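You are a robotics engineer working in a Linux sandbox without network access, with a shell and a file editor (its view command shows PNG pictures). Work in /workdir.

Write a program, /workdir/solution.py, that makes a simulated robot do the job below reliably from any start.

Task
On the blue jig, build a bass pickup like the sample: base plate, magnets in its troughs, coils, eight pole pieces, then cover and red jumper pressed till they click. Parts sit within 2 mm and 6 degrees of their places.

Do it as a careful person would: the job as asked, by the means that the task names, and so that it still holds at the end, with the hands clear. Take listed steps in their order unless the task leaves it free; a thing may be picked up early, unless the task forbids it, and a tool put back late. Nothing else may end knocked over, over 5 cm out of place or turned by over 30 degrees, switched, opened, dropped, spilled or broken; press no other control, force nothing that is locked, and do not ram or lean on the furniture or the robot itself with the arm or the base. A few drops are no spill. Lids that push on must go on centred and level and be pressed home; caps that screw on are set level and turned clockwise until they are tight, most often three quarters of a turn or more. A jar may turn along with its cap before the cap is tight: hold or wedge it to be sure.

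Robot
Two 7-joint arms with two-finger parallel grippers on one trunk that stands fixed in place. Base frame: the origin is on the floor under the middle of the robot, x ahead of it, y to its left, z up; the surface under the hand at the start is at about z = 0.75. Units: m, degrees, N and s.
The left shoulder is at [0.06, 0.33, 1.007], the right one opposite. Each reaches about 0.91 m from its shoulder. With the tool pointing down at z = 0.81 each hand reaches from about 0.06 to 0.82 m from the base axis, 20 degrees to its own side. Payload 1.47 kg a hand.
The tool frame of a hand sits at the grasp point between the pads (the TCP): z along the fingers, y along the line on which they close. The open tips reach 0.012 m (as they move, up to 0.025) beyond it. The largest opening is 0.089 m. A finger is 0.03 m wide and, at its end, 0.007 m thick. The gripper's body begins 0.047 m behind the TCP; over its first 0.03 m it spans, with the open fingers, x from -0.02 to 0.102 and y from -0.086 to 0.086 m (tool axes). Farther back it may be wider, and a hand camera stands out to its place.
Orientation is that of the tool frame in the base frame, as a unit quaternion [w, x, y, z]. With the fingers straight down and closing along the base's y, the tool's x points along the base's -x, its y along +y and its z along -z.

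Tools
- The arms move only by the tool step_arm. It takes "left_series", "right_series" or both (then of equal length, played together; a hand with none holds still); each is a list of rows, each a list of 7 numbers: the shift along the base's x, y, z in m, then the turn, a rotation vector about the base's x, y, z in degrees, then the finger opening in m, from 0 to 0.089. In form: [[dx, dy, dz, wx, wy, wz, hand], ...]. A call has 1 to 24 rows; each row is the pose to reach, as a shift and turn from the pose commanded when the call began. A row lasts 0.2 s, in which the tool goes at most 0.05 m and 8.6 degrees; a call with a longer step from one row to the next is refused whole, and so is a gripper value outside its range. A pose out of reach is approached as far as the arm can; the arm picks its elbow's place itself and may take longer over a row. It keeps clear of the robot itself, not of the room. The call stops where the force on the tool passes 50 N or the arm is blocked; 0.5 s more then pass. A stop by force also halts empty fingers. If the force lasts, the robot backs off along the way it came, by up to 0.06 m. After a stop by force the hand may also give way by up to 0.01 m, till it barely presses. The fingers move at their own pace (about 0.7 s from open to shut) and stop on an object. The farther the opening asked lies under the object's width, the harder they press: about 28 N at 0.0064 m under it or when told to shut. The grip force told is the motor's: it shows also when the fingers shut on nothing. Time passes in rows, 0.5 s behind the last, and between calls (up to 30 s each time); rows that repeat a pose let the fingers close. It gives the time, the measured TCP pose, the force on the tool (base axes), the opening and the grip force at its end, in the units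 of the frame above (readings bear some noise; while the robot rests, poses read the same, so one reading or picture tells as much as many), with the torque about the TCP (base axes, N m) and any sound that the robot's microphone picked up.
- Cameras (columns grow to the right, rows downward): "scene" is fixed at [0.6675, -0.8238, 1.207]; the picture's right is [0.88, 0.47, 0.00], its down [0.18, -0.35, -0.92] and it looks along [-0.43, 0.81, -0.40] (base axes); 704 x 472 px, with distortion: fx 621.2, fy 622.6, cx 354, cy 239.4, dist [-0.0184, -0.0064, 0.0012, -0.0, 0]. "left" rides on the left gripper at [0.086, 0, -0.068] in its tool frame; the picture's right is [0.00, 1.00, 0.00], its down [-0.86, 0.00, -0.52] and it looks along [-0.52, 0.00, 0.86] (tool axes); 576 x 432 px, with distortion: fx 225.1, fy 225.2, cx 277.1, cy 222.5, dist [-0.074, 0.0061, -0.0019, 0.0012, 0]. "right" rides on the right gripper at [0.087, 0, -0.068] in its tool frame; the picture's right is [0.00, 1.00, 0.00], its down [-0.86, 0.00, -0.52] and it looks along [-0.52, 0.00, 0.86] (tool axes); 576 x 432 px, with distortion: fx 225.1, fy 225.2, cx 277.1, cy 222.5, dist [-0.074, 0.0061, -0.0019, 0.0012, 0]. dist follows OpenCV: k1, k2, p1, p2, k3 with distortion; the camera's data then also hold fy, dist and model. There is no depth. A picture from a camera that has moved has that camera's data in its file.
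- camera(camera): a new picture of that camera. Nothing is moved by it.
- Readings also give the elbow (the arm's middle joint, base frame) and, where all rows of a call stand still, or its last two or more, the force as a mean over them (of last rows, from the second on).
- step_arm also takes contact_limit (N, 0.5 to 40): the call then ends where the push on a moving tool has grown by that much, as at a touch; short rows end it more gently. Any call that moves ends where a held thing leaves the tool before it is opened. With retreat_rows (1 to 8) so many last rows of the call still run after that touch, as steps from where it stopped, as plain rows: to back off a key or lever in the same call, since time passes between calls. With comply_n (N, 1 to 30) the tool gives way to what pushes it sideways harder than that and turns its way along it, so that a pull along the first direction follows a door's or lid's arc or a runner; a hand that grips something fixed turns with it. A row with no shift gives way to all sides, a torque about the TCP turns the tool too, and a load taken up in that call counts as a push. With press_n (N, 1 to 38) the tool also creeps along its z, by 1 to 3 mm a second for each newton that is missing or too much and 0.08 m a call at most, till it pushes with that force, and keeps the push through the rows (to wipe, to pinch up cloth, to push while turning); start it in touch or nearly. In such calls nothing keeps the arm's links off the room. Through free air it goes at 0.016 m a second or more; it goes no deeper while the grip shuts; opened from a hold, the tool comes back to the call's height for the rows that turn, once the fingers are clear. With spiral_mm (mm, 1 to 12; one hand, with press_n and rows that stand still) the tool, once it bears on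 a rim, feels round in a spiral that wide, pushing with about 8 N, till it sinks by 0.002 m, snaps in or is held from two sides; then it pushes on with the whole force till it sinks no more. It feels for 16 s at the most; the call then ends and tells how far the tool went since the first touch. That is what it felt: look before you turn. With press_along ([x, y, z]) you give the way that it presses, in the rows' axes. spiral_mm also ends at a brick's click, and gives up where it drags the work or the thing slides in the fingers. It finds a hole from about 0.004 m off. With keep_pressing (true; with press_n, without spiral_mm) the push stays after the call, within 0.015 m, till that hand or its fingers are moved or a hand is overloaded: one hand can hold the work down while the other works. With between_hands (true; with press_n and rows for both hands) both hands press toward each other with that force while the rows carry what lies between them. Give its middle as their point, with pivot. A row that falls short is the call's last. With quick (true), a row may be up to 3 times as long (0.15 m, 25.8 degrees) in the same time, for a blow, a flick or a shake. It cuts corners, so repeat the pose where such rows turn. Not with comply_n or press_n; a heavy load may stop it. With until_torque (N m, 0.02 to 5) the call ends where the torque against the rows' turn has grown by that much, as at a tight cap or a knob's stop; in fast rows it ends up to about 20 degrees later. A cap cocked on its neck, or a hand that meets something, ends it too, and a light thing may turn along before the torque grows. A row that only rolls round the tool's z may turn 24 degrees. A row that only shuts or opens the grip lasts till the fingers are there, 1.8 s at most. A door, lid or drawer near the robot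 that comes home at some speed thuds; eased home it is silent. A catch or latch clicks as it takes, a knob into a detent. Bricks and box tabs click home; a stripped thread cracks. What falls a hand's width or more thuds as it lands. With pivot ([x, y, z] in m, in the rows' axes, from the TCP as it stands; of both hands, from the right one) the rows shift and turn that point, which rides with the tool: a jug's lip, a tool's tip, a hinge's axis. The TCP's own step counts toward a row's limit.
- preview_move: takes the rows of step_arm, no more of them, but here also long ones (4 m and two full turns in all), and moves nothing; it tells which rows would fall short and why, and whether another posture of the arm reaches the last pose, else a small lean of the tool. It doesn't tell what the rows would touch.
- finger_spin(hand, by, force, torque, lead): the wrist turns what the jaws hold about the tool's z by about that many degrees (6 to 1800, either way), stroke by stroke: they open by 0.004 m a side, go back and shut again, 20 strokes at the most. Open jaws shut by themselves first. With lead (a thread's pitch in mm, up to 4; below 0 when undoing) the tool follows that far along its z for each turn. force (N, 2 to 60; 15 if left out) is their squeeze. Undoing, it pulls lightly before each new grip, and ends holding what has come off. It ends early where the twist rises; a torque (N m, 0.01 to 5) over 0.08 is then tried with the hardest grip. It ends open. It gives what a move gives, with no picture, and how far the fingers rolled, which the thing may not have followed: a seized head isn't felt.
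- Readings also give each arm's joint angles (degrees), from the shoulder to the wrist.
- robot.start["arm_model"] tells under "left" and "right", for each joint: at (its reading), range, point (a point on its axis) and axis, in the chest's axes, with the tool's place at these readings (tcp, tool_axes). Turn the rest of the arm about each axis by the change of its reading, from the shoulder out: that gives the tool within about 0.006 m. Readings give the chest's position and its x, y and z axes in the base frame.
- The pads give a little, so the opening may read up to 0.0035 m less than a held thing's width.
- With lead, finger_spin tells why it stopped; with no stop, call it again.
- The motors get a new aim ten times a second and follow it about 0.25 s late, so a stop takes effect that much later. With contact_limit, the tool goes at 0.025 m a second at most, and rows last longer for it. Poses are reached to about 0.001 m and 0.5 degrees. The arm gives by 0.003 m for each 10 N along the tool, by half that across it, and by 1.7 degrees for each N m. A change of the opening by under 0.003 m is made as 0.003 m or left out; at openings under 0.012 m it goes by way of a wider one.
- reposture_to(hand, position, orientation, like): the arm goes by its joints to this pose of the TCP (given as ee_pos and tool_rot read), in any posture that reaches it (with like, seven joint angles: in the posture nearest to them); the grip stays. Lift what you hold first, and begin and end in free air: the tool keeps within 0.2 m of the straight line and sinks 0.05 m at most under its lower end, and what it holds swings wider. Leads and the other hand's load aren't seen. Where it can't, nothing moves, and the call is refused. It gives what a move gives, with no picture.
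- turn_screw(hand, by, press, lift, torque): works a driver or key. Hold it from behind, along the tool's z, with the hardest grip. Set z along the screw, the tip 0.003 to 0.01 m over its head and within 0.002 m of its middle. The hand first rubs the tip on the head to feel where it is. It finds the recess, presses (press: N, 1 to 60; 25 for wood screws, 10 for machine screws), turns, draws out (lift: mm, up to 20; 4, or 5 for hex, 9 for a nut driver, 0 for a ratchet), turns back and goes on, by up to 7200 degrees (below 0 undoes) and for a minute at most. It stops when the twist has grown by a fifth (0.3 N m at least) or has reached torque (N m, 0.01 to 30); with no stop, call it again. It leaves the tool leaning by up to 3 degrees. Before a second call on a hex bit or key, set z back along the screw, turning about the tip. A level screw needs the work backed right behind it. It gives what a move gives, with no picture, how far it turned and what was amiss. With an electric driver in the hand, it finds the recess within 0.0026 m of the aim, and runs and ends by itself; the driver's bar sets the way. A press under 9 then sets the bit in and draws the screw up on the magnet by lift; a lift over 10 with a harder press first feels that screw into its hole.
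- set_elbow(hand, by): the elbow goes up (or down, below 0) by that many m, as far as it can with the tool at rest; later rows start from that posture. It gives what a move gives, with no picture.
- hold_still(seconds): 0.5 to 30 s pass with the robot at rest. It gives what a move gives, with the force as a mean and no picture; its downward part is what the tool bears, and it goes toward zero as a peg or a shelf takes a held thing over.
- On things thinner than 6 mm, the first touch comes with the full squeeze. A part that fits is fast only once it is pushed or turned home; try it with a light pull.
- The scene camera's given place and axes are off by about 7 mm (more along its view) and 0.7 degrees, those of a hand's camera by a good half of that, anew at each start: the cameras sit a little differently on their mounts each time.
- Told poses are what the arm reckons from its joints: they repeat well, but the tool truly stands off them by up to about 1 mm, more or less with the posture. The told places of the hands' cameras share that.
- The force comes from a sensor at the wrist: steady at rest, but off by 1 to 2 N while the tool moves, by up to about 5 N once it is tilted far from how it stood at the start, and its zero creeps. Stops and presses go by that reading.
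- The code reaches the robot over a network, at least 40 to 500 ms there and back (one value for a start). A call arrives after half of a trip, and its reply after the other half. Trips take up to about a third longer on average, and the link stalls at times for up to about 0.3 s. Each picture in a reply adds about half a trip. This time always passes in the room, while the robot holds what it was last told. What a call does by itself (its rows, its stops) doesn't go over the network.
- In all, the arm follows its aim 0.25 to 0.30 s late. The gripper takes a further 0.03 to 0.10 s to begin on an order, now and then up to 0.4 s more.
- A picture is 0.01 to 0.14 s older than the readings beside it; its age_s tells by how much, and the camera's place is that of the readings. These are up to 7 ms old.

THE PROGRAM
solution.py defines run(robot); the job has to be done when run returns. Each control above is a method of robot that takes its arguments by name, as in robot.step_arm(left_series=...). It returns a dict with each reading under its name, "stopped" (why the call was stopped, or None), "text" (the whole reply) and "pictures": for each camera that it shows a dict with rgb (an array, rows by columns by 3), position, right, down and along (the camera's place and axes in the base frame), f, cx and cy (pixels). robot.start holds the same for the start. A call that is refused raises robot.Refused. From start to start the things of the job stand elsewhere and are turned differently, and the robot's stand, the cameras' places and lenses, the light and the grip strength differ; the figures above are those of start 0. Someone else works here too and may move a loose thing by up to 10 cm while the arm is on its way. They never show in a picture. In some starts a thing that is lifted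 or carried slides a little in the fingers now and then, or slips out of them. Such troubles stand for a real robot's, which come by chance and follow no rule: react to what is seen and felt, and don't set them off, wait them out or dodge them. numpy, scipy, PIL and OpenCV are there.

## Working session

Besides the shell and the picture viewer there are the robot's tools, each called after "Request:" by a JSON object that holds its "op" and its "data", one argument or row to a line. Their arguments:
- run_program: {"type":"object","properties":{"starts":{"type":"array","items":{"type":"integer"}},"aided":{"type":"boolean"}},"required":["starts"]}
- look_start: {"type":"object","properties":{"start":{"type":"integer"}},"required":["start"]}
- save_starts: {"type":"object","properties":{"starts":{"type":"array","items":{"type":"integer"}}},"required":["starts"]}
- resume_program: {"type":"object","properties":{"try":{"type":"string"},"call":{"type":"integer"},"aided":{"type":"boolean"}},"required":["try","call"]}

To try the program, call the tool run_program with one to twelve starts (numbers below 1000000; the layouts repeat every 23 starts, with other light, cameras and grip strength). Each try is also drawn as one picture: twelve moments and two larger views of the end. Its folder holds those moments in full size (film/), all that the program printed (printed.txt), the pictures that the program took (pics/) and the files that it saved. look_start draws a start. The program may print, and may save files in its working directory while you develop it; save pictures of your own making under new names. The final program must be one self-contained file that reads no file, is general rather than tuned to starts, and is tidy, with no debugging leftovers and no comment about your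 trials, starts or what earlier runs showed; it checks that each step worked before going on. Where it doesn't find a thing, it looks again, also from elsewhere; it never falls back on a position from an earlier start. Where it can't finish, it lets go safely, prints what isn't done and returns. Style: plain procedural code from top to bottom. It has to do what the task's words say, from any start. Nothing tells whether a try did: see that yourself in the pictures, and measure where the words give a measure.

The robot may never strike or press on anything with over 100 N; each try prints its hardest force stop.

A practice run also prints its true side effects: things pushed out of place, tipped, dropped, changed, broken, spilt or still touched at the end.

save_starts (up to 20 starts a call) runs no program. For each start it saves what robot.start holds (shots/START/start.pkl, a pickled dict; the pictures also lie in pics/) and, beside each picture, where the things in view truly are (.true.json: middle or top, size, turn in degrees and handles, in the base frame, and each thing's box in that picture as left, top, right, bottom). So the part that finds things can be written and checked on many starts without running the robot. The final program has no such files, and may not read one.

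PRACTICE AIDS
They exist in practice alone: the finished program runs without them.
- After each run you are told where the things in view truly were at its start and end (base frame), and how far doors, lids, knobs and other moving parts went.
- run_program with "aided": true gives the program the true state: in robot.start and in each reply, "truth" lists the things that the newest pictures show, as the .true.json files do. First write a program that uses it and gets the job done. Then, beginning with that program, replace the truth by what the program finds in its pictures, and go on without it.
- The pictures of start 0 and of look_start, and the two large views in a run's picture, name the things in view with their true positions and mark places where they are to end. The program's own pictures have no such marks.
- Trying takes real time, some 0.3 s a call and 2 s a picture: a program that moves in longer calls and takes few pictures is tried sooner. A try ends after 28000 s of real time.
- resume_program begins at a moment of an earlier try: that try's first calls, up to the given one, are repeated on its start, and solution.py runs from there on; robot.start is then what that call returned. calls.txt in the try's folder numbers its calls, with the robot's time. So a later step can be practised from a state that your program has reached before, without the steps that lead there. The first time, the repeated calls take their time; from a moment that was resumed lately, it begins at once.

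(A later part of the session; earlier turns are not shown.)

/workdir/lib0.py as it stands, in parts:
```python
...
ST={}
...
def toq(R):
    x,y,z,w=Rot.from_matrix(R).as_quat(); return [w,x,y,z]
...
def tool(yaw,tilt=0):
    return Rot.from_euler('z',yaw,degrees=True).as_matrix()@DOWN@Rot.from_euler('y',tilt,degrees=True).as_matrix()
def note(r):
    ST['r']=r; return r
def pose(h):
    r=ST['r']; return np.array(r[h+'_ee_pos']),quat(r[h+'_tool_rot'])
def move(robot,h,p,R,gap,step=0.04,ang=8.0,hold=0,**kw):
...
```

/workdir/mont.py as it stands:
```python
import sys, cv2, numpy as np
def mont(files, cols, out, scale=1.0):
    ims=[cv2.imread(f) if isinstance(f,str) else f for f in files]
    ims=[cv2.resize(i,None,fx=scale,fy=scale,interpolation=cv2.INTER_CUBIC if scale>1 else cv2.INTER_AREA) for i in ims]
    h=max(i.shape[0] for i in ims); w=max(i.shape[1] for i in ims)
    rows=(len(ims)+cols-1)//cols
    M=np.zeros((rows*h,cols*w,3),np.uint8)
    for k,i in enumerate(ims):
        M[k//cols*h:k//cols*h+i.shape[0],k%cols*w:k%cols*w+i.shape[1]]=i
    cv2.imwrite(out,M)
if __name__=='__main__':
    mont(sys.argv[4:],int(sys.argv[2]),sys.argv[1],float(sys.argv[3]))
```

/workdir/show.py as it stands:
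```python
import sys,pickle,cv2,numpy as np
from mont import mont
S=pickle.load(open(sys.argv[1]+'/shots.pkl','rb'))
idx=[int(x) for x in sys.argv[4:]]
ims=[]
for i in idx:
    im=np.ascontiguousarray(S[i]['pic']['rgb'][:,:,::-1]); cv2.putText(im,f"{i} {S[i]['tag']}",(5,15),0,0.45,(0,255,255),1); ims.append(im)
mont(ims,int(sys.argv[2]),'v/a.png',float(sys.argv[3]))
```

View /workdir/v/a.png

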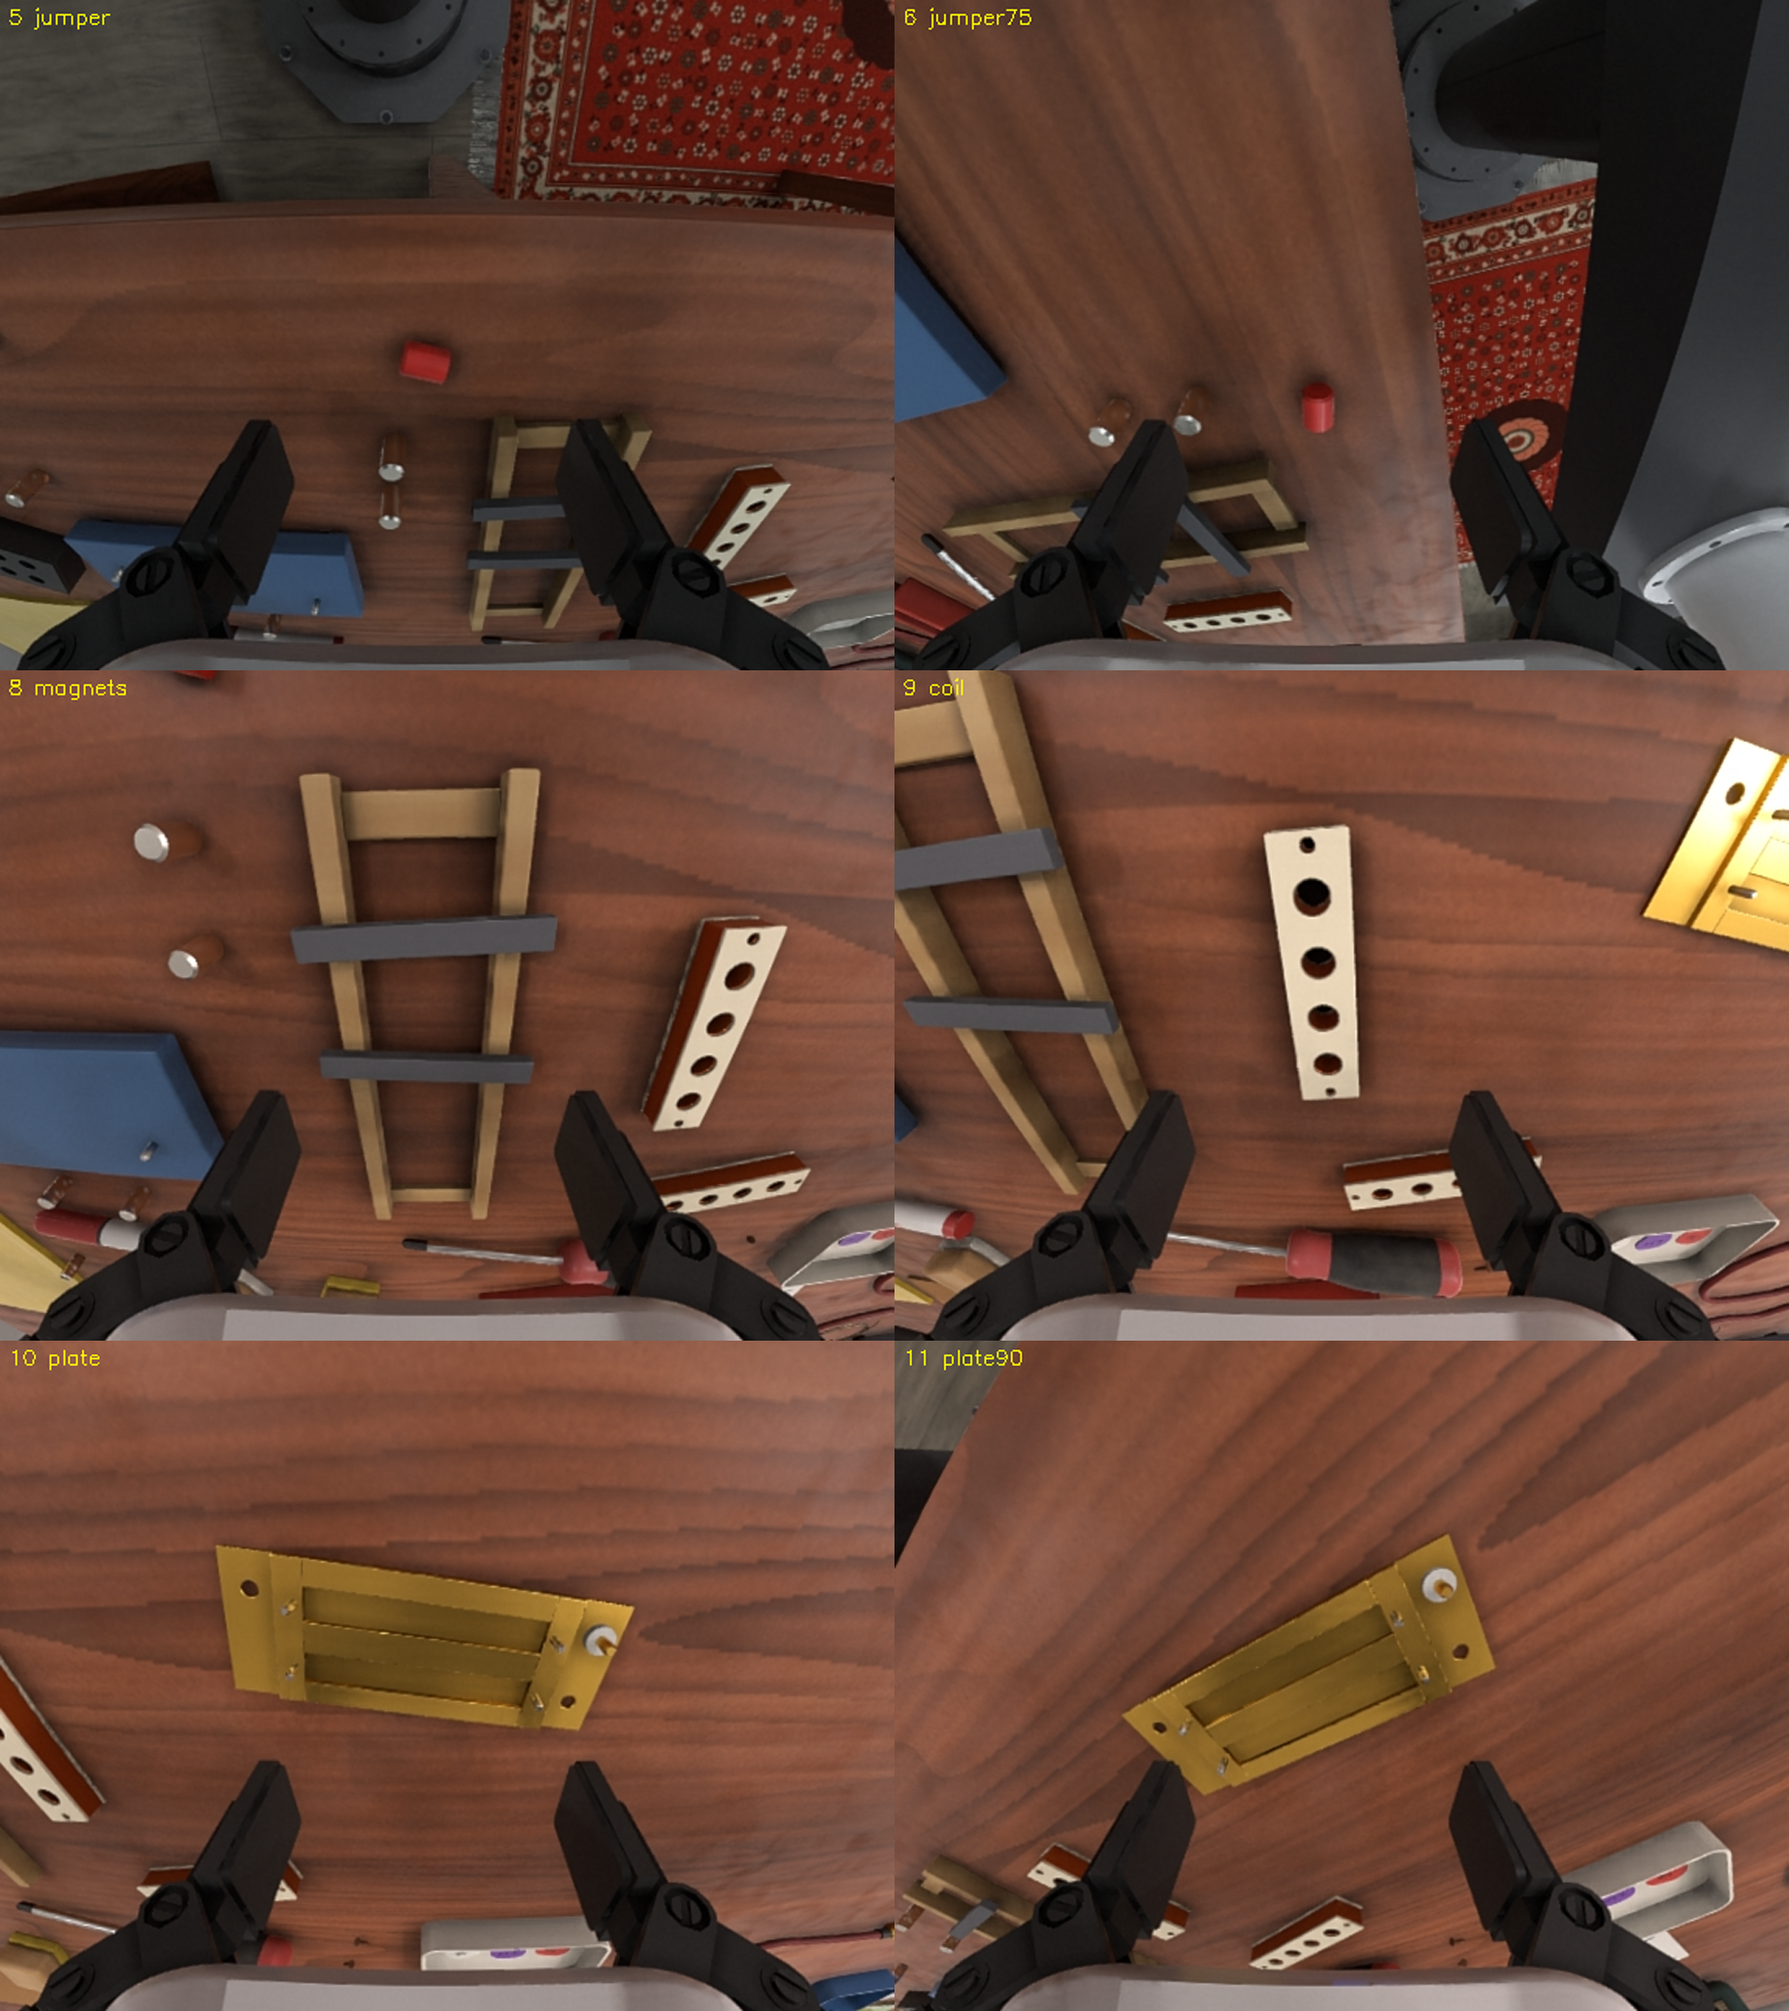

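```bash
cd /workdir
python3 - <<'E'
import pickle,numpy as np
from scipy.spatial.transform import Rotation as Rot
np.set_printoptions(precision=4,suppress=True,linewidth=150)
for s in [0,1,2,7,13]:
    d=pickle.load(open(f'shots/{s}/start.pkl','rb'))
    for c in ['left','right','scene']:
        p=d['pictures'][c]; 
        if c!='scene':
            q=d[c+'_tool_rot']; R=Rot.from_quat([*q[1:],q[0]]).as_matrix()
            print(s,c,p['f'],p['fy'],p['cx'],p['cy'],p['dist'],R.T@(p['position']-d[c+'_ee_pos']),R.T@p['right'],R.T@p['along'])
        else: print(s,c,p['f'],p['fy'],p['cx'],p['cy'],p['dist'],p['rgb'].shape)
d=pickle.load(open('shots/0/start.pkl','rb'))
for h in ['left','right']:
    m=d['arm_model'][h]
    R=np.eye(3);t=np.zeros(3)
    for i in range(7):
        p=np.array(m['point'][i]);a=np.array(m['axis'][i]);
        print(h,i,R@p+t,R@a)
        Ri=Rot.from_rotvec(a*np.radians(-m['at'][i])).as_matrix()
        t=t+R@(p-Ri@p);R=R@Ri
    print(R@m['tcp']+t,R@np.array(m['tool_axes']).T)
E
```

```text
0 left 225.1 225.2 277.1 222.5 [-0.074   0.0061 -0.0019  0.0012  0.    ] [ 0.0863 -0.0007 -0.0679] [ 0.0006  1.     -0.0002] [-0.5171  0.0005  0.8559]
0 right 225.1 225.2 277.1 222.5 [-0.074   0.0061 -0.0019  0.0012  0.    ] [ 0.0874  0.0005 -0.0664] [-0.0001  1.      0.0009] [-0.5183 -0.001   0.8552]
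0 scene 621.2 622.6 354.0 239.4 [-0.0184 -0.0064  0.0012 -0.      0.    ] (472, 704, 3)
1 left 225.1 225.2 277.1 222.5 [-0.074   0.0061 -0.0019  0.0012  0.    ] [ 0.0872  0.0011 -0.068 ] [-0.0016  1.     -0.0002] [-0.5173 -0.0006  0.8558]
1 right 225.1 225.2 277.1 222.5 [-0.074   0.0061 -0.0019  0.0012  0.    ] [ 0.0854 -0.0007 -0.0661] [-0.0018  1.     -0.0012] [-0.5174  0.0001  0.8557]
1 scene 609.7 611.0 354.0 239.4 [-0.0184 -0.0064  0.0012 -0.      0.    ] (472, 704, 3)
2 left 225.1 225.2 277.1 222.5 [-0.074   0.0061 -0.0019  0.0012  0.    ] [ 0.0872  0.0004 -0.0676] [-0.0012  1.     -0.0009] [-0.5176  0.0002  0.8557]
2 right 225.1 225.2 277.1 222.5 [-0.074   0.0061 -0.0019  0.0012  0.    ] [ 0.0852  0.0001 -0.0662] [-0.0006  1.      0.0002] [-0.5174 -0.0004  0.8557]
2 scene 621.2 622.6 354.0 239.4 [-0.0184 -0.0064  0.0012 -0.      0.    ] (472, 704, 3)
7 left 225.1 225.2 277.1 222.5 [-0.074   0.0061 -0.0019  0.0012  0.    ] [ 0.0857 -0.0007 -0.068 ] [0.0002 1.     0.0014] [-0.518  -0.0011  0.8554]
7 right 225.1 225.2 277.1 222.5 [-0.074   0.0061 -0.0019  0.0012  0.    ] [ 0.088   0.0004 -0.0664] [-0.0007  1.      0.0017] [-0.5189 -0.0019  0.8549]
7 scene 576.0 577.3 354.0 239.4 [-0.0184 -0.0064  0.0012 -0.      0.    ] (472, 704, 3)
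13 left 225.1 225.2 277.1 222.5 [-0.074   0.0061 -0.0019  0.0012  0.    ] [ 0.0858  0.0003 -0.0678] [0.0008 1.     0.0015] [-0.5182 -0.0009  0.8553]
13 right 225.1 225.2 277.1 222.5 [-0.074   0.0061 -0.0019  0.0012  0.    ] [ 0.0869 -0.0012 -0.0663] [0.0006 1.     0.0004] [-0.5185 -0.0001  0.8551]
13 scene 621.2 622.6 354.0 239.4 [-0.0184 -0.0064  0.0012 -0.      0.    ] (472, 704, 3)
left 0 [0.06 0.33 0.  ] [ 0.  0. -1.]
left 1 [0.06 0.33 0.  ] [-0.  1.  0.]
left 2 [0.06   0.3301 0.293 ] [ 0.0001 -0.     -1.    ]
left 3 [0.1124 0.33   0.293 ] [-0.  1.  0.]
left 4 [0.0348 0.3301 0.6355] [ 0.0001 -0.0001 -1.    ]
left 5 [0.0348 0.3301 0.6355] [-0.  1. -0.]
left 6 [-0.0412  0.33    0.7325] [-0. -0. -1.]
[-0.0411  0.3299  0.8823] [[-1. -0.  0.]
 [ 0. -1.  0.]
 [ 0.  0.  1.]]
right 0 [ 0.06 -0.33  0.  ] [0. 0. 1.]
right 1 [ 0.06 -0.33  0.  ] [-0.  1.  0.]
right 2 [ 0.06   -0.3299  0.293 ] [0. 0. 1.]
right 3 [ 0.1125 -0.33    0.2931] [ 0.  1. -0.]
right 4 [ 0.0351 -0.3299  0.6355] [-0.0001  0.      1.    ]
right 5 [ 0.0351 -0.3299  0.6355] [ 0.0001  1.     -0.    ]
right 6 [-0.041  -0.3299  0.7325] [-0.0001  0.0001  1.    ]
[-0.041  -0.3299  0.8823] [[-1.     -0.0002 -0.0001]
 [ 0.0002 -1.      0.0001]
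 [-0.0001  0.0001  1.    ]]
```

```bash
cd /workdir; cat lib0.py > solution.py; cat >> solution.py <<'E'
SHO={'left':np.array([0.06,0.33,1.007]),'right':np.array([0.06,-0.33,1.007])}
def reach(h,p,R):
    z=R[:,2]; c=np.array(p)-0.247*z-SHO[h]; e=c-z*(c@z); e/=np.linalg.norm(e)
    return np.linalg.norm(c-0.076*e), np.degrees(np.arctan2(np.cross(e,R[:,0])@z,e@R[:,0]))
def pr(tag,h):
    r=ST['r']; p,R=pose(h)
    print(tag,r['time'],r[h+'_ee_pos'],r[h+'_joint angles'],'F',r[h+'_force'],'g',r[h+'_finger_gap'],r[h+'_grip_force'],np.round(reach(h,p,R),3),r['stopped'])
def run(robot):
    note(robot.start)
    r=note(robot.reposture_to(hand='left',position=[0.35,0.45,1.0],orientation=toq(tool(180)),like=[-20,-10,0,110,0,70,20])); pr('rep','left')
    print(r['text'])
    r=note(robot.reposture_to(hand='right',position=[0.35,-0.33,1.0],orientation=toq(tool(180)),like=[0,-10,0,110,0,70,0])); pr('rep','right')
    h='left'
    for tilt in (0,30,50):
      for dist in np.arange(0.69,0.90,0.005):
        p=SHO[h]+[dist,0,0]; p[2]=0.78; R=tool(180,-tilt)
        if not 0.635<reach(h,p,R)[0]<0.653: continue
        p0,R0=pose(h)
        q=robot.preview_move(left_series=[[*map(float,p-p0),*map(float,Rot.from_matrix(R@R0.T).as_rotvec(degrees=True)),0.05]])
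        print(tilt,round(dist,3),np.round(R[:,2],2),np.round(reach(h,p,R),4),q['text'][:200].replace('\n',' | '))
    print(q.keys())
    # table touches at several gaps
    for gap in (0.089,0.06,0.04,0.022,0.012,0.0):
        move(robot,h,[0.33,0.30,0.785],tool(180),gap,hold=3); pr('above',h)
        move(robot,h,[0.33,0.30,0.755],tool(180),gap,step=0.0015,contact_limit=3); pr('touch',h)
        if gap==0.089: print(ST['r']['text'])
        note(robot.hold_still(seconds=0.5)); pr('still',h)
    for p,yaw,tilt in [((0.46,-0.04,0.83),180,0),((0.46,-0.04,0.83),90,0),((0.46,-0.04,0.83),30,0),((0.46,-0.04,0.83),180,0),((0.46,-0.04,0.83),270,0),((0.46,-0.04,0.83),180,0),((0.76,0.3,0.83),180,0),((0.90,0.3,0.86),180,-45),((0.4,0.3,0.83),180,0)]:
        move(robot,h,p,tool(yaw,tilt),0.05); pr(f'mv {p} {yaw}',h)
        move(robot,h,p,tool(yaw,tilt),0.05); pr(f'again',h)
        note(robot.hold_still(seconds=0.5)); pr('still',h)
E
```

```text
(no output)
```

Request:
{"op": "run_program", "data": {
  "starts": [0],
  "aided": true
}}

```text
start 0: the program ran to its end; ended at 102 s after 50 calls; force stops 0; side effects: none; picture: runs/005_start0/film.png
truly, at the start (base frame, m): base plate middle [0.387, 0.413, 0.756], turned 81.0 degrees; magnet bar middle [0.432, 0.135, 0.764], turned -92.0 degrees; wound coil middle [0.527, 0.298, 0.756], turned -78.0 degrees; magnet bar middle [0.384, 0.134, 0.764], turned -87.0 degrees; wound coil middle [0.425, 0.241, 0.756], turned -176.0 degrees; pole piece middle [0.305, -0.096, 0.759], turned 104.0 degrees; pole piece middle [0.361, -0.374, 0.759], turned -117.0 degrees; pole piece middle [0.391, 0.06, 0.759], turned -154.0 degrees; pole piece middle [0.652, -0.154, 0.759], turned -129.0 degrees; pole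 piece middle [0.39, -0.129, 0.759], turned 106.0 degrees; pole piece middle [0.539, -0.091, 0.759], turned 91.0 degrees; pole piece middle [0.356, 0.063, 0.759], turned -21.0 degrees; pole piece middle [0.543, -0.037, 0.759], turned 125.0 degrees; pickup cover middle [0.46, -0.204, 0.759], turned -112.0 degrees; red jumper middle [0.312, 0.076, 0.756], turned 75.0 degrees; cross screwdriver middle [0.595, 0.22, 0.765], turned -97.0 degrees
truly, at the end (base frame, m): base plate middle [0.475, 0.458, 0.756], turned 82.0 degrees; magnet bar middle [0.432, 0.135, 0.764], turned -92.0 degrees; wound coil middle [0.527, 0.298, 0.756], turned -78.0 degrees; magnet bar middle [0.384, 0.134, 0.764], turned -87.0 degrees; wound coil middle [0.425, 0.241, 0.756], turned -176.0 degrees; pole piece middle [0.305, -0.096, 0.759], turned 104.0 degrees; pole piece middle [0.361, -0.374, 0.759], turned -117.0 degrees; pole piece middle [0.391, 0.06, 0.759], turned -154.0 degrees; pole piece middle [0.652, -0.154, 0.759], turned -129.0 degrees; pole piece middle [0.39, -0.129, 0.759], turned 106.0 degrees; pole piece middle [0.539, -0.091, 0.759], turned 91.0 degrees; pole piece middle [0.356, 0.063, 0.759], turned -21.0 degrees; pole piece middle [0.543, -0.037, 0.759], turned 125.0 degrees; pickup cover middle [0.46, -0.204, 0.759], turned -112.0 degrees; red jumper middle [0.312, 0.076, 0.756], turned 75.0 degrees; parts rest middle [0.442, 0.135, 0.756], turned -89.0 degrees
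0.46, -0.04, 0.83) 180 70.5 [0.4597, -0.0397, 0.8294] [39.7, 23.7, 3.3, 109.6, -1.8, 46.8, 44.0] F [0.1, -0.1, 0.1] g 0.0504 0.0 [  0.473 -42.74 ] None
again 71.7 [0.4601, -0.0409, 0.8306] [39.7, 23.7, 3.4, 109.3, -1.8, 47.0, 43.9] F [0.0, -0.1, 0.0] g 0.0504 0.1 [  0.475 -42.689] None
still 73.2 [0.4601, -0.0408, 0.8305] [39.7, 23.7, 3.4, 109.3, -1.8, 47.0, 43.9] F [0.1, -0.1, -0.1] g 0.0504 0.1 [  0.474 -42.681] None
mv (0.46, -0.04, 0.83) 270 76.6 [0.4598, -0.0392, 0.8296] [52.8, 24.2, -11.1, 109.3, 6.5, 47.4, 128.3] F [0.1, 0.1, -0.1] g 0.0504 0.0 [   0.474 -132.65 ] None
again 77.8 [0.4602, -0.0398, 0.8296] [53.1, 24.2, -11.2, 109.2, 5.9, 47.2, 128.9] F [0.0, 0.0, 0.1] g 0.0504 0.1 [   0.475 -132.977] None
still 79.3 [0.46, -0.04, 0.8297] [53.1, 24.2, -11.2, 109.2, 5.9, 47.2, 128.9] F [-0.1, 0.1, 0.1] g 0.0504 0.1 [   0.475 -133.007] None
mv (0.46, -0.04, 0.83) 180 82.7 [0.46, -0.0403, 0.8301] [39.0, 23.9, 4.2, 109.2, -2.5, 47.2, 44.4] F [-0.1, -0.1, 0.1] g 0.0504 0.0 [  0.475 -42.732] None
again 83.8 [0.4598, -0.0402, 0.8298] [38.6, 23.7, 4.4, 109.6, -1.8, 46.7, 43.9] F [0.0, -0.2, 0.0] g 0.0504 0.1 [  0.473 -42.638] None
still 85.3 [0.4599, -0.04, 0.8298] [38.5, 23.7, 4.4, 109.6, -1.8, 46.7, 43.9] F [0.0, -0.1, 0.0] g 0.0504 0.1 [  0.474 -42.733] None
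mv (0.76, 0.3, 0.83) 180 88.7 [0.7603, 0.2991, 0.8309] [3.6, 57.7, -2.4, 51.9, 2.3, 70.3, 1.5] F [0.3, -0.3, 0.3] g 0.0504 0.1 [ 0.628 -2.356] None
again 89.9 [0.7598, 0.3009, 0.8299] [3.8, 57.7, -2.7, 52.0, 2.0, 70.4, 1.7] F [0.2, -0.1, 0.1] g 0.0504 0.0 [ 0.628 -2.497] None
still 91.3 [0.7599, 0.3009, 0.83] [3.8, 57.7, -2.7, 51.9, 2.0, 70.4, 1.7] F [0.1, -0.2, 0.1] g 0.0504 0.1 [ 0.628 -2.468] None
mv (0.9, 0.3, 0.86) 180 92.5 [0.7657, 0.3006, 0.8304] [3.3, 65.0, -2.4, 38.4, 2.2, 78.6, 1.7] F [-0.3, -0.6, -0.5] g 0.0504 0.1 [ 0.643 -2.306] None
again 93.9 [0.7683, 0.3007, 0.8317] [3.0, 73.0, -2.5, 23.3, 2.1, 86.4, 2.0] F [0.1, 0.0, 0.1] g 0.0504 0.0 [ 0.649 -2.419] None
still 95.4 [0.7681, 0.3007, 0.8316] [3.0, 73.0, -2.5, 23.3, 2.1, 86.4, 2.0] F [0.1, 0.0, 0.0] g 0.0504 0.1 [ 0.649 -2.42 ] None
mv (0.4, 0.3, 0.83) 180 98.8 [0.3993, 0.3002, 0.829] [7.4, -10.4, -2.4, 153.7, -0.8, 36.8, 5.7] F [0.1, -0.1, 0.0] g 0.0504 0.1 [ 0.275 -5.068] None
again 100.0 [0.4003, 0.2997, 0.8306] [7.4, -10.8, -2.4, 154.0, -0.6, 36.4, 5.4] F [-0.1, 0.1, -0.2] g 0.0504 0.1 [ 0.273 -5.045] None
still 101.4 [0.4005, 0.3, 0.8307] [7.4, -10.8, -2.5, 154.0, -0.6, 36.4, 5.4] F [0.0, 0.1, 0.0] g 0.0504 0.0 [ 0.273 -4.937] None
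```

```bash
cd /workdir; cat $(ls -d runs/* | tail -1)/printed.txt | cut -c1-260
```

```text
rep 3.7 [0.3499, 0.4502, 0.9999] [9.3, -36.5, -25.8, 140.5, -15.6, 73.5, -7.3] F [0.0, 0.0, 0.1] g 0.0888 0.0 [ 0.337 22.409] None
time: 3.7
left_ee_pos: [0.3499, 0.4502, 0.9999]
left_tool_rot: [0.0, 1.0, 0.001, 0.003]
left_force: [0.0, 0.0, 0.1]
left_wrist_torque: [0.0, 0.0, 0.0]
left_finger_gap: 0.0888
left_grip_force: 0.0
left_joint angles: [9.3, -36.5, -25.8, 140.5, -15.6, 73.5, -7.3]
left_elbow: [-0.0709, 0.3749, 1.271]
right_ee_pos: [0.4255, -0.1814, 1.0592]
right_tool_rot: [0.0, 0.0, 1.0, 0.0]
right_force: [0.1, 0.3, 0.0]
right_wrist_torque: [-0.05, 0.01, 0.0]
right_finger_gap: 0.0888
right_grip_force: 0.1
right_joint angles: [83.0, -27.7, -48.6, 117.8, -20.7, 81.9, -139.0]
right_elbow: [0.0862, -0.4399, 1.2832]
chest position: [-0.0, -0.0001, 1.0069]
chest axes: [[1.0, 0.0, 0.0], [0.0, 1.0, 0.0], [0.0, 0.0, 1.0]]
rep 7.3 [0.3501, -0.3305, 0.9996] [-28.4, -40.7, 22.3, 143.6, 14.7, 75.5, -15.1] F [-0.4, 0.1, 0.0] g 0.0888 0.0 [ 0.322 -0.213] None
0 0.715 [ 0.  0. -1.] [0.6393 0.    ] every row is in reach
0 0.72 [ 0.  0. -1.] [0.6443 0.    ] every row is in reach
0 0.725 [ 0.  0. -1.] [0.6493 0.    ] every row is in reach
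dict_keys(['stopped', 'text', 'every row is in reach', 'truth', 'pictures'])
above 11.6 [0.3299, 0.3002, 0.7854] [19.4, -15.8, -15.5, 168.5, -9.3, 27.3, 12.8] F [0.0, 0.0, 0.0] g 0.0888 0.1 [ 0.199 -6.362] None
touch 16.1 [0.3304, 0.2998, 0.763] [20.5, -9.4, -16.2, 168.7, -7.5, 20.7, 11.5] F [-0.2, 0.4, 0.6] g 0.0888 0.0 [ 0.198 -6.44 ] stopped in row 17 (left hand): the force on the tool changed by as much as was asked; the commanded pose now lies on the row's line,
time: 16.1
left_ee_pos: [0.3304, 0.2998, 0.763]
left_tool_rot: [-0.001, 1.0, 0.0, -0.003]
left_force: [-0.2, 0.4, 0.6]
left_wrist_torque: [-0.04, -0.01, 0.0]
left_finger_gap: 0.0888
left_grip_force: 0.0
left_joint angles: [20.5, -9.4, -16.2, 168.7, -7.5, 20.7, 11.5]
left_elbow: [0.067, 0.3431, 1.3038]
right_ee_pos: [0.35, -0.3302, 0.9999]
right_tool_rot: [0.0, 1.0, 0.002, -0.002]
right_force: [-0.1, 0.1, 0.0]
right_wrist_torque: [-0.02, -0.02, 0.0]
right_finger_gap: 0.0888
right_grip_force: 0.1
right_joint angles: [-28.3, -40.7, 22.2, 143.6, 14.7, 75.5, -15.1]
right_elbow: [-0.066, -0.2391, 1.2609]
left joints allow a turn about the tool's z of: [230.0, -180.0]
chest position: [-0.0, -0.0001, 1.0069]
chest axes: [[1.0, 0.0, 0.0], [0.0, 1.0, 0.0], [0.0, 0.0, 1.0]]
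stopped in row 17 (left hand): the force on the tool changed by as much as was asked; the commanded pose now lies on the row's line, as far along as the tool got
still 17.5 [0.3304, 0.2998, 0.763] [20.5, -9.4, -16.2, 168.7, -7.5, 20.7, 11.5] F [-0.1, 0.2, 0.3] g 0.0888 0.5 [ 0.198 -6.44 ] None
above 19.4 [0.3293, 0.2999, 0.7849] [19.0, -16.1, -15.3, 169.2, -9.3, 26.3, 12.7] F [0.1, 0.2, 0.0] g 0.06 0.0 [ 0.195 -6.315] None
touch 22.6 [0.3299, 0.2999, 0.7718] [19.6, -12.3, -15.6, 169.3, -8.5, 22.4, 12.2] F [-0.4, -0.1, 0.9] g 0.06 0.6 [ 0.194 -6.297] stopped in row 11 (left hand): the force on the tool changed by as much as was asked; the commanded pose now lies on the row's line
still 24.0 [0.3299, 0.2999, 0.7718] [19.6, -12.3, -15.6, 169.3, -8.5, 22.4, 12.1] F [-0.4, 0.0, 0.7] g 0.06 0.0 [ 0.194 -6.297] None
above 25.9 [0.3301, 0.3, 0.7853] [19.0, -15.7, -15.0, 168.5, -9.1, 27.0, 12.7] F [0.0, 0.1, 0.0] g 0.04 0.0 [ 0.198 -6.535] None
touch 28.7 [0.3301, 0.3001, 0.7748] [19.4, -12.9, -15.4, 168.8, -8.5, 23.9, 12.2] F [0.0, -0.1, -0.1] g 0.04 0.1 [ 0.197 -6.421] stopped in row 10 (left hand): the force on the tool changed by as much as was asked; the commanded pose now lies on the row's line
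still 30.2 [0.3301, 0.3001, 0.7748] [19.4, -12.9, -15.3, 168.8, -8.5, 24.0, 12.2] F [-0.3, 0.1, 0.3] g 0.04 0.0 [ 0.197 -6.518] None
above 32.1 [0.3299, 0.3, 0.785] [18.9, -15.7, -14.9, 168.6, -9.0, 26.9, 12.6] F [0.0, 0.0, -0.1] g 0.0221 0.1 [ 0.198 -6.54 ] None
touch 34.7 [0.3305, 0.2996, 0.7757] [19.4, -13.1, -15.4, 168.8, -8.2, 24.2, 11.7] F [0.1, 0.2, -0.1] g 0.0221 0.1 [ 0.197 -6.201] stopped in row 9 (left hand): the force on the tool changed by as much as was asked; the commanded pose now lies on the row's line
still 36.1 [0.3305, 0.2996, 0.7757] [19.4, -13.1, -15.4, 168.8, -8.1, 24.2, 11.7] F [0.1, 0.1, 0.0] g 0.0221 0.0 [ 0.197 -6.201] None
above 38.0 [0.3294, 0.3005, 0.785] [18.9, -15.8, -15.1, 168.7, -8.7, 26.9, 12.0] F [0.1, 0.0, -0.2] g 0.012 0.0 [ 0.197 -6.041] None
touch 40.6 [0.3299, 0.3007, 0.776] [19.2, -13.2, -15.3, 168.9, -8.2, 24.2, 11.6] F [0.0, 0.0, 0.1] g 0.012 0.1 [ 0.196 -5.984] stopped in row 9 (left hand): the force on the tool changed by as much as was asked; the commanded pose now lies on the row's line, a
still 42.1 [0.33, 0.3007, 0.7759] [19.2, -13.2, -15.4, 168.8, -8.2, 24.2, 11.6] F [0.0, 0.0, 0.2] g 0.012 0.1 [ 0.196 -5.982] None
above 44.0 [0.3297, 0.3003, 0.7849] [18.8, -15.8, -14.9, 168.7, -8.6, 26.9, 12.0] F [-0.1, 0.1, -0.2] g 0.0 22.1 [ 0.197 -6.076] None
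touch 46.8 [0.3298, 0.2991, 0.7751] [19.3, -12.9, -15.1, 168.8, -8.0, 23.9, 11.7] F [0.1, 0.0, 0.0] g 0.0 22.6 [ 0.196 -6.322] stopped in row 9 (left hand): the force on the tool changed by as much as was asked; the commanded pose now lies on the row's line, a
still 48.2 [0.3299, 0.2991, 0.7751] [19.3, -12.9, -15.1, 168.8, -7.9, 23.9, 11.7] F [0.0, 0.1, 0.1] g 0.0 22.6 [ 0.196 -6.319] None
mv (0.46, -0.04, 0.83) 180 51.5 [0.4598, -0.0403, 0.8303] [39.4, 23.8, 3.7, 109.2, -2.2, 47.2, 44.5] F [-0.1, 0.2, 0.0] g 0.0504 0.0 [  0.475 -43.09 ] None
again 52.6 [0.4598, -0.0399, 0.8301] [39.4, 23.8, 3.7, 109.3, -2.2, 47.1, 44.5] F [0.1, 0.2, -0.1] g 0.0504 0.1 [  0.475 -43.059] None
still 54.1 [0.4598, -0.0399, 0.8301] [39.4, 23.8, 3.7, 109.3, -2.2, 47.1, 44.5] F [0.1, 0.2, -0.2] g 0.0504 0.0 [  0.475 -43.059] None
mv (0.46, -0.04, 0.83) 90 57.5 [0.4609, -0.04, 0.8291] [24.9, 25.1, 19.4, 109.1, -10.8, 47.5, -40.2] F [0.4, -0.2, 0.4] g 0.0504 0.0 [ 0.475 47.495] None
again 58.6 [0.4597, -0.0396, 0.8298] [24.9, 25.0, 19.5, 109.2, -10.7, 47.6, -40.2] F [0.1, 0.0, 0.0] g 0.0504 0.0 [ 0.474 47.475] None
still 60.1 [0.4596, -0.0396, 0.8297] [24.9, 25.0, 19.5, 109.3, -10.7, 47.6, -40.2] F [0.1, -0.1, 0.0] g 0.0504 0.1 [ 0.474 47.468] None
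mv (0.46, -0.04, 0.83) 30 62.7 [0.4601, -0.0399, 0.8305] [17.5, 26.5, 27.9, 108.9, -16.4, 48.5, -96.0] F [0.0, 0.1, 0.5] g 0.0504 0.1 [  0.474 106.946] None
again 64.0 [0.4599, -0.0401, 0.8306] [17.4, 26.5, 28.0, 108.9, -16.4, 48.5, -96.3] F [0.1, 0.0, 0.0] g 0.0504 0.1 [  0.474 107.389] None
still 65.4 [0.46, -0.0401, 0.8306] [17.5, 26.5, 28.0, 108.9, -16.4, 48.5, -96.3] F [0.0, 0.0, 0.0] g 0.0504 0.1 [  0.474 107.396] None
mv (0.46, -0.04, 0.83) 180 70.5 [0.4597, -0.0397, 0.8294] [39.7, 23.7, 3.3, 109.6, -1.8, 46.8, 44.0] F [0.1, -0.1, 0.1] g 0.0504 0.0 [  0.473 -42.74 ] None
again 71.7 [0.4601, -0.0409, 0.8306] [39.7, 23.7, 3.4, 109.3, -1.8, 47.0, 43.9] F [0.0, -0.1, 0.0] g 0.0504 0.1 [  0.475 -42.689] None
still 73.2 [0.4601, -0.0408, 0.8305] [39.7, 23.7, 3.4, 109.3, -1.8, 47.0, 43.9] F [0.1, -0.1, -0.1] g 0.0504 0.1 [  0.474 -42.681] None
mv (0.46, -0.04, 0.83) 270 76.6 [0.4598, -0.0392, 0.8296] [52.8, 24.2, -11.1, 109.3, 6.5, 47.4, 128.3] F [0.1, 0.1, -0.1] g 0.0504 0.0 [   0.474 -132.65 ] None
again 77.8 [0.4602, -0.0398, 0.8296] [53.1, 24.2, -11.2, 109.2, 5.9, 47.2, 128.9] F [0.0, 0.0, 0.1] g 0.0504 0.1 [   0.475 -132.977] None
still 79.3 [0.46, -0.04, 0.8297] [53.1, 24.2, -11.2, 109.2, 5.9, 47.2, 128.9] F [-0.1, 0.1, 0.1] g 0.0504 0.1 [   0.475 -133.007] None
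mv (0.46, -0.04, 0.83) 180 82.7 [0.46, -0.0403, 0.8301] [39.0, 23.9, 4.2, 109.2, -2.5, 47.2, 44.4] F [-0.1, -0.1, 0.1] g 0.0504 0.0 [  0.475 -42.732] None
again 83.8 [0.4598, -0.0402, 0.8298] [38.6, 23.7, 4.4, 109.6, -1.8, 46.7, 43.9] F [0.0, -0.2, 0.0] g 0.0504 0.1 [  0.473 -42.638] None
still 85.3 [0.4599, -0.04, 0.8298] [38.5, 23.7, 4.4, 109.6, -1.8, 46.7, 43.9] F [0.0, -0.1, 0.0] g 0.0504 0.1 [  0.474 -42.733] None
mv (0.76, 0.3, 0.83) 180 88.7 [0.7603, 0.2991, 0.8309] [3.6, 57.7, -2.4, 51.9, 2.3, 70.3, 1.5] F [0.3, -0.3, 0.3] g 0.0504 0.1 [ 0.628 -2.356] None
again 89.9 [0.7598, 0.3009, 0.8299] [3.8, 57.7, -2.7, 52.0, 2.0, 70.4, 1.7] F [0.2, -0.1, 0.1] g 0.0504 0.0 [ 0.628 -2.497] None
still 91.3 [0.7599, 0.3009, 0.83] [3.8, 57.7, -2.7, 51.9, 2.0, 70.4, 1.7] F [0.1, -0.2, 0.1] g 0.0504 0.1 [ 0.628 -2.468] None
mv (0.9, 0.3, 0.86) 180 92.5 [0.7657, 0.3006, 0.8304] [3.3, 65.0, -2.4, 38.4, 2.2, 78.6, 1.7] F [-0.3, -0.6, -0.5] g 0.0504 0.1 [ 0.643 -2.306] None
again 93.9 [0.7683, 0.3007, 0.8317] [3.0, 73.0, -2.5, 23.3, 2.1, 86.4, 2.0] F [0.1, 0.0, 0.1] g 0.0504 0.0 [ 0.649 -2.419] None
still 95.4 [0.7681, 0.3007, 0.8316] [3.0, 73.0, -2.5, 23.3, 2.1, 86.4, 2.0] F [0.1, 0.0, 0.0] g 0.0504 0.1 [ 0.649 -2.42 ] None
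mv (0.4, 0.3, 0.83) 180 98.8 [0.3993, 0.3002, 0.829] [7.4, -10.4, -2.4, 153.7, -0.8, 36.8, 5.7] F [0.1, -0.1, 0.0] g 0.0504 0.1 [ 0.275 -5.068] None
again 100.0 [0.4003, 0.2997, 0.8306] [7.4, -10.8, -2.4, 154.0, -0.6, 36.4, 5.4] F [-0.1, 0.1, -0.2] g 0.0504 0.1 [ 0.273 -5.045] None
still 101.4 [0.4005, 0.3, 0.8307] [7.4, -10.8, -2.5, 154.0, -0.6, 36.4, 5.4] F [0.0, 0.1, 0.0] g 0.0504 0.0 [ 0.273 -4.937] None
```

```bash
cd /workdir
cat > lib0.py <<'E'
import numpy as np, cv2, pickle, time
from scipy.spatial.transform import Rotation as Rot
ST={'cmd':{}}
SHO={'left':np.array([0.06,0.33,1.007]),'right':np.array([0.06,-0.33,1.007])}
def quat(q): return Rot.from_quat([q[1],q[2],q[3],q[0]]).as_matrix()
def toq(R):
    x,y,z,w=Rot.from_matrix(R).as_quat(); return [w,x,y,z]
DOWN=np.diag([-1.,1,-1])
def tool(yaw,tilt=0):
    return Rot.from_euler('z',yaw,degrees=True).as_matrix()@DOWN@Rot.from_euler('y',tilt,degrees=True).as_matrix()
def note(r):
    ST['r']=r; return r
def pose(h):
    r=ST['r']; return np.array(r[h+'_ee_pos']),quat(r[h+'_tool_rot'])
def rep(robot,h,p,R):
    note(robot.reposture_to(hand=h,position=list(map(float,p)),orientation=toq(R),like=[0,-10,0,110,0,70,0])); ST['cmd'][h]=(np.array(p,float),R)
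def move(robot,h,p,R,gap,step=0.04,ang=8.0,hold=0,**kw):
    for it in range(5):
        p0,R0=ST['cmd'][h]
        d=np.array(p)-p0; w=Rot.from_matrix(R@R0.T).as_rotvec(degrees=True)
        n=max(1,int(np.ceil(max(np.linalg.norm(d)/step,np.linalg.norm(w)/ang))))
        m=min(n,24-hold)
        rows=[[*(d*k/n),*(w*k/n),gap] for k in range(1,m+1)]
        rows+= [rows[-1]]*hold
        r=note(robot.step_arm(**{h+'_series':[[float(x) for x in q] for q in rows]},**kw))
        ST['cmd'][h]=(p0+d*m/n,Rot.from_rotvec(w*m/n,degrees=True).as_matrix()@R0)
        if r['stopped']:
            f=np.clip((pose(h)[0]-p0)@d/max(d@d,1e-12),0,1)
            ST['cmd'][h]=(p0+d*f,Rot.from_rotvec(w*f,degrees=True).as_matrix()@R0)
        if m==n or r['stopped']: break
    return r
def err(h):
    p,R=pose(h); p0,R0=ST['cmd'][h]
    return np.round(np.r_[(p-p0)*1000,Rot.from_matrix(R@R0.T).as_rotvec(degrees=True)],1)
SH=[]
def shot(robot,h,tag=''):
    r=robot.camera(camera=h)
    pic=r['pictures'][h]
    d=dict(tag=tag,hand=h,pic=pic,pos=ST['r'].get(h+'_ee_pos'),rot=ST['r'].get(h+'_tool_rot'),gap=ST['r'].get(h+'_finger_gap'),truth=r.get('truth'))
    SH.append(d); return r
def save(): pickle.dump(SH,open('shots.pkl','wb'))
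E
cat lib0.py > solution.py; cat >> solution.py <<'E'
def run(robot):
    note(robot.start)
    rep(robot,'left',[0.35,0.45,1.0],tool(180)); rep(robot,'right',[0.35,-0.33,1.0],tool(180))
    h='right'
    J=np.array([0.46,-0.04,0.83])
    move(robot,h,J,tool(180),0.089); print('arr',err(h))
    for i in range(4):
        move(robot,h,J,tool(180),0.089); print('zero',err(h))
    for i in range(8):
        move(robot,h,J-[0,0,0.001*(i+1)],tool(180),0.089); print('1mm',err(h))
    for i in range(8):
        move(robot,h,J-[0,0,0.01*(i%2)],tool(180),0.089,step=0.002); print('10mm slow',err(h))
    for i in range(8):
        move(robot,h,J-[0,0,0.01*(i%2)],tool(180),0.089,step=0.01,hold=3); print('10mm hold',err(h))
    for i in range(8):
        move(robot,h,J+[0.0003*(i+1),0,-0.01],tool(180),0.089); print('0.3mm x',err(h))
    for yaw in (90,135,180,225,270,315):
        move(robot,h,J,tool(yaw),0.089,hold=1); shot(robot,h,f'cal{yaw}')
    for d,yaw,tilt in [((0,0,0.06),270,0),((0,0.06,-0.03),270,0),((0,0,0),270,30),((-0.05,0,-0.035),180,0),((-0.05,0.05,-0.02),180,0),((0,0,0),180,30),((0,-0.06,-0.03),90,0)]:
        move(robot,h,J+d,tool(yaw,tilt),0.089,hold=1); shot(robot,h,f'cal')
    for gap in (0.05,0.021,0.010,0.0):
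        move(robot,h,J+[0,0,-0.03],tool(90),gap,hold=4); shot(robot,h,f'gap{gap}')
    move(robot,h,J+[0,0,-0.055],tool(90),0.0,step=0.0015,contact_limit=3); print('jig touch',pose(h)[0],err(h))
    move(robot,h,J,tool(90),0.089)
    def around(xy,z,tag,yaws,back=0.04):
        for yaw in yaws:
            move(robot,h,np.r_[xy,z]-back*tool(yaw)[:,0],tool(yaw),0.089,hold=1); shot(robot,h,tag)
    around((0.46,-0.204),0.81,'cover',(90,180,270))
    around((0.46,-0.34),0.815,'sample',(270,180,90,60))
    around((0.47,-0.40),0.815,'sample',(90,),back=0)
    around((0.36,-0.23),0.80,'rack',(90,180,270))
    around((0.40,0.135),0.80,'mag',(270,180,120))
    around((0.312,0.076),0.79,'jumper',(165,255,345),back=0.0)
    around((0.312,0.076),0.79,'jumper',(255,165,75),back=-0.02)
    around((0.425,0.241),0.79,'coil',(180,270,120))
    move(robot,h,[0.35,-0.1,0.9],tool(180),0.089);move(robot,h,[0.35,-0.33,1.0],tool(180),0.089)
    h='left'
    for yaw in (270,225,180,135,90,45):
        move(robot,h,J,tool(yaw),0.089,hold=1); shot(robot,h,f'cal{yaw}')
    for d,yaw,tilt in [((0,0,0.06),90,0),((0,-0.06,-0.03),90,0),((0,0,0),90,30),((-0.05,0,-0.035),180,0),((0,0,0),180,30),((0,0.06,-0.03),270,0)]:
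        move(robot,h,J+d,tool(yaw,tilt),0.089,hold=1); shot(robot,h,f'cal')
    around((0.40,0.4),0.9,'platehi',(180,))
    P=[t for t in shot(robot,h,'x')['truth'] if t['name']=='base plate'][0]['centre'][:2]
    around(P,0.785,'plate',(270,225,180,135,90,45),back=0.04)
    around(P,0.785,'plate',(90,180,270),back=0.0)
    save()
E
```

```text
(no output)
```

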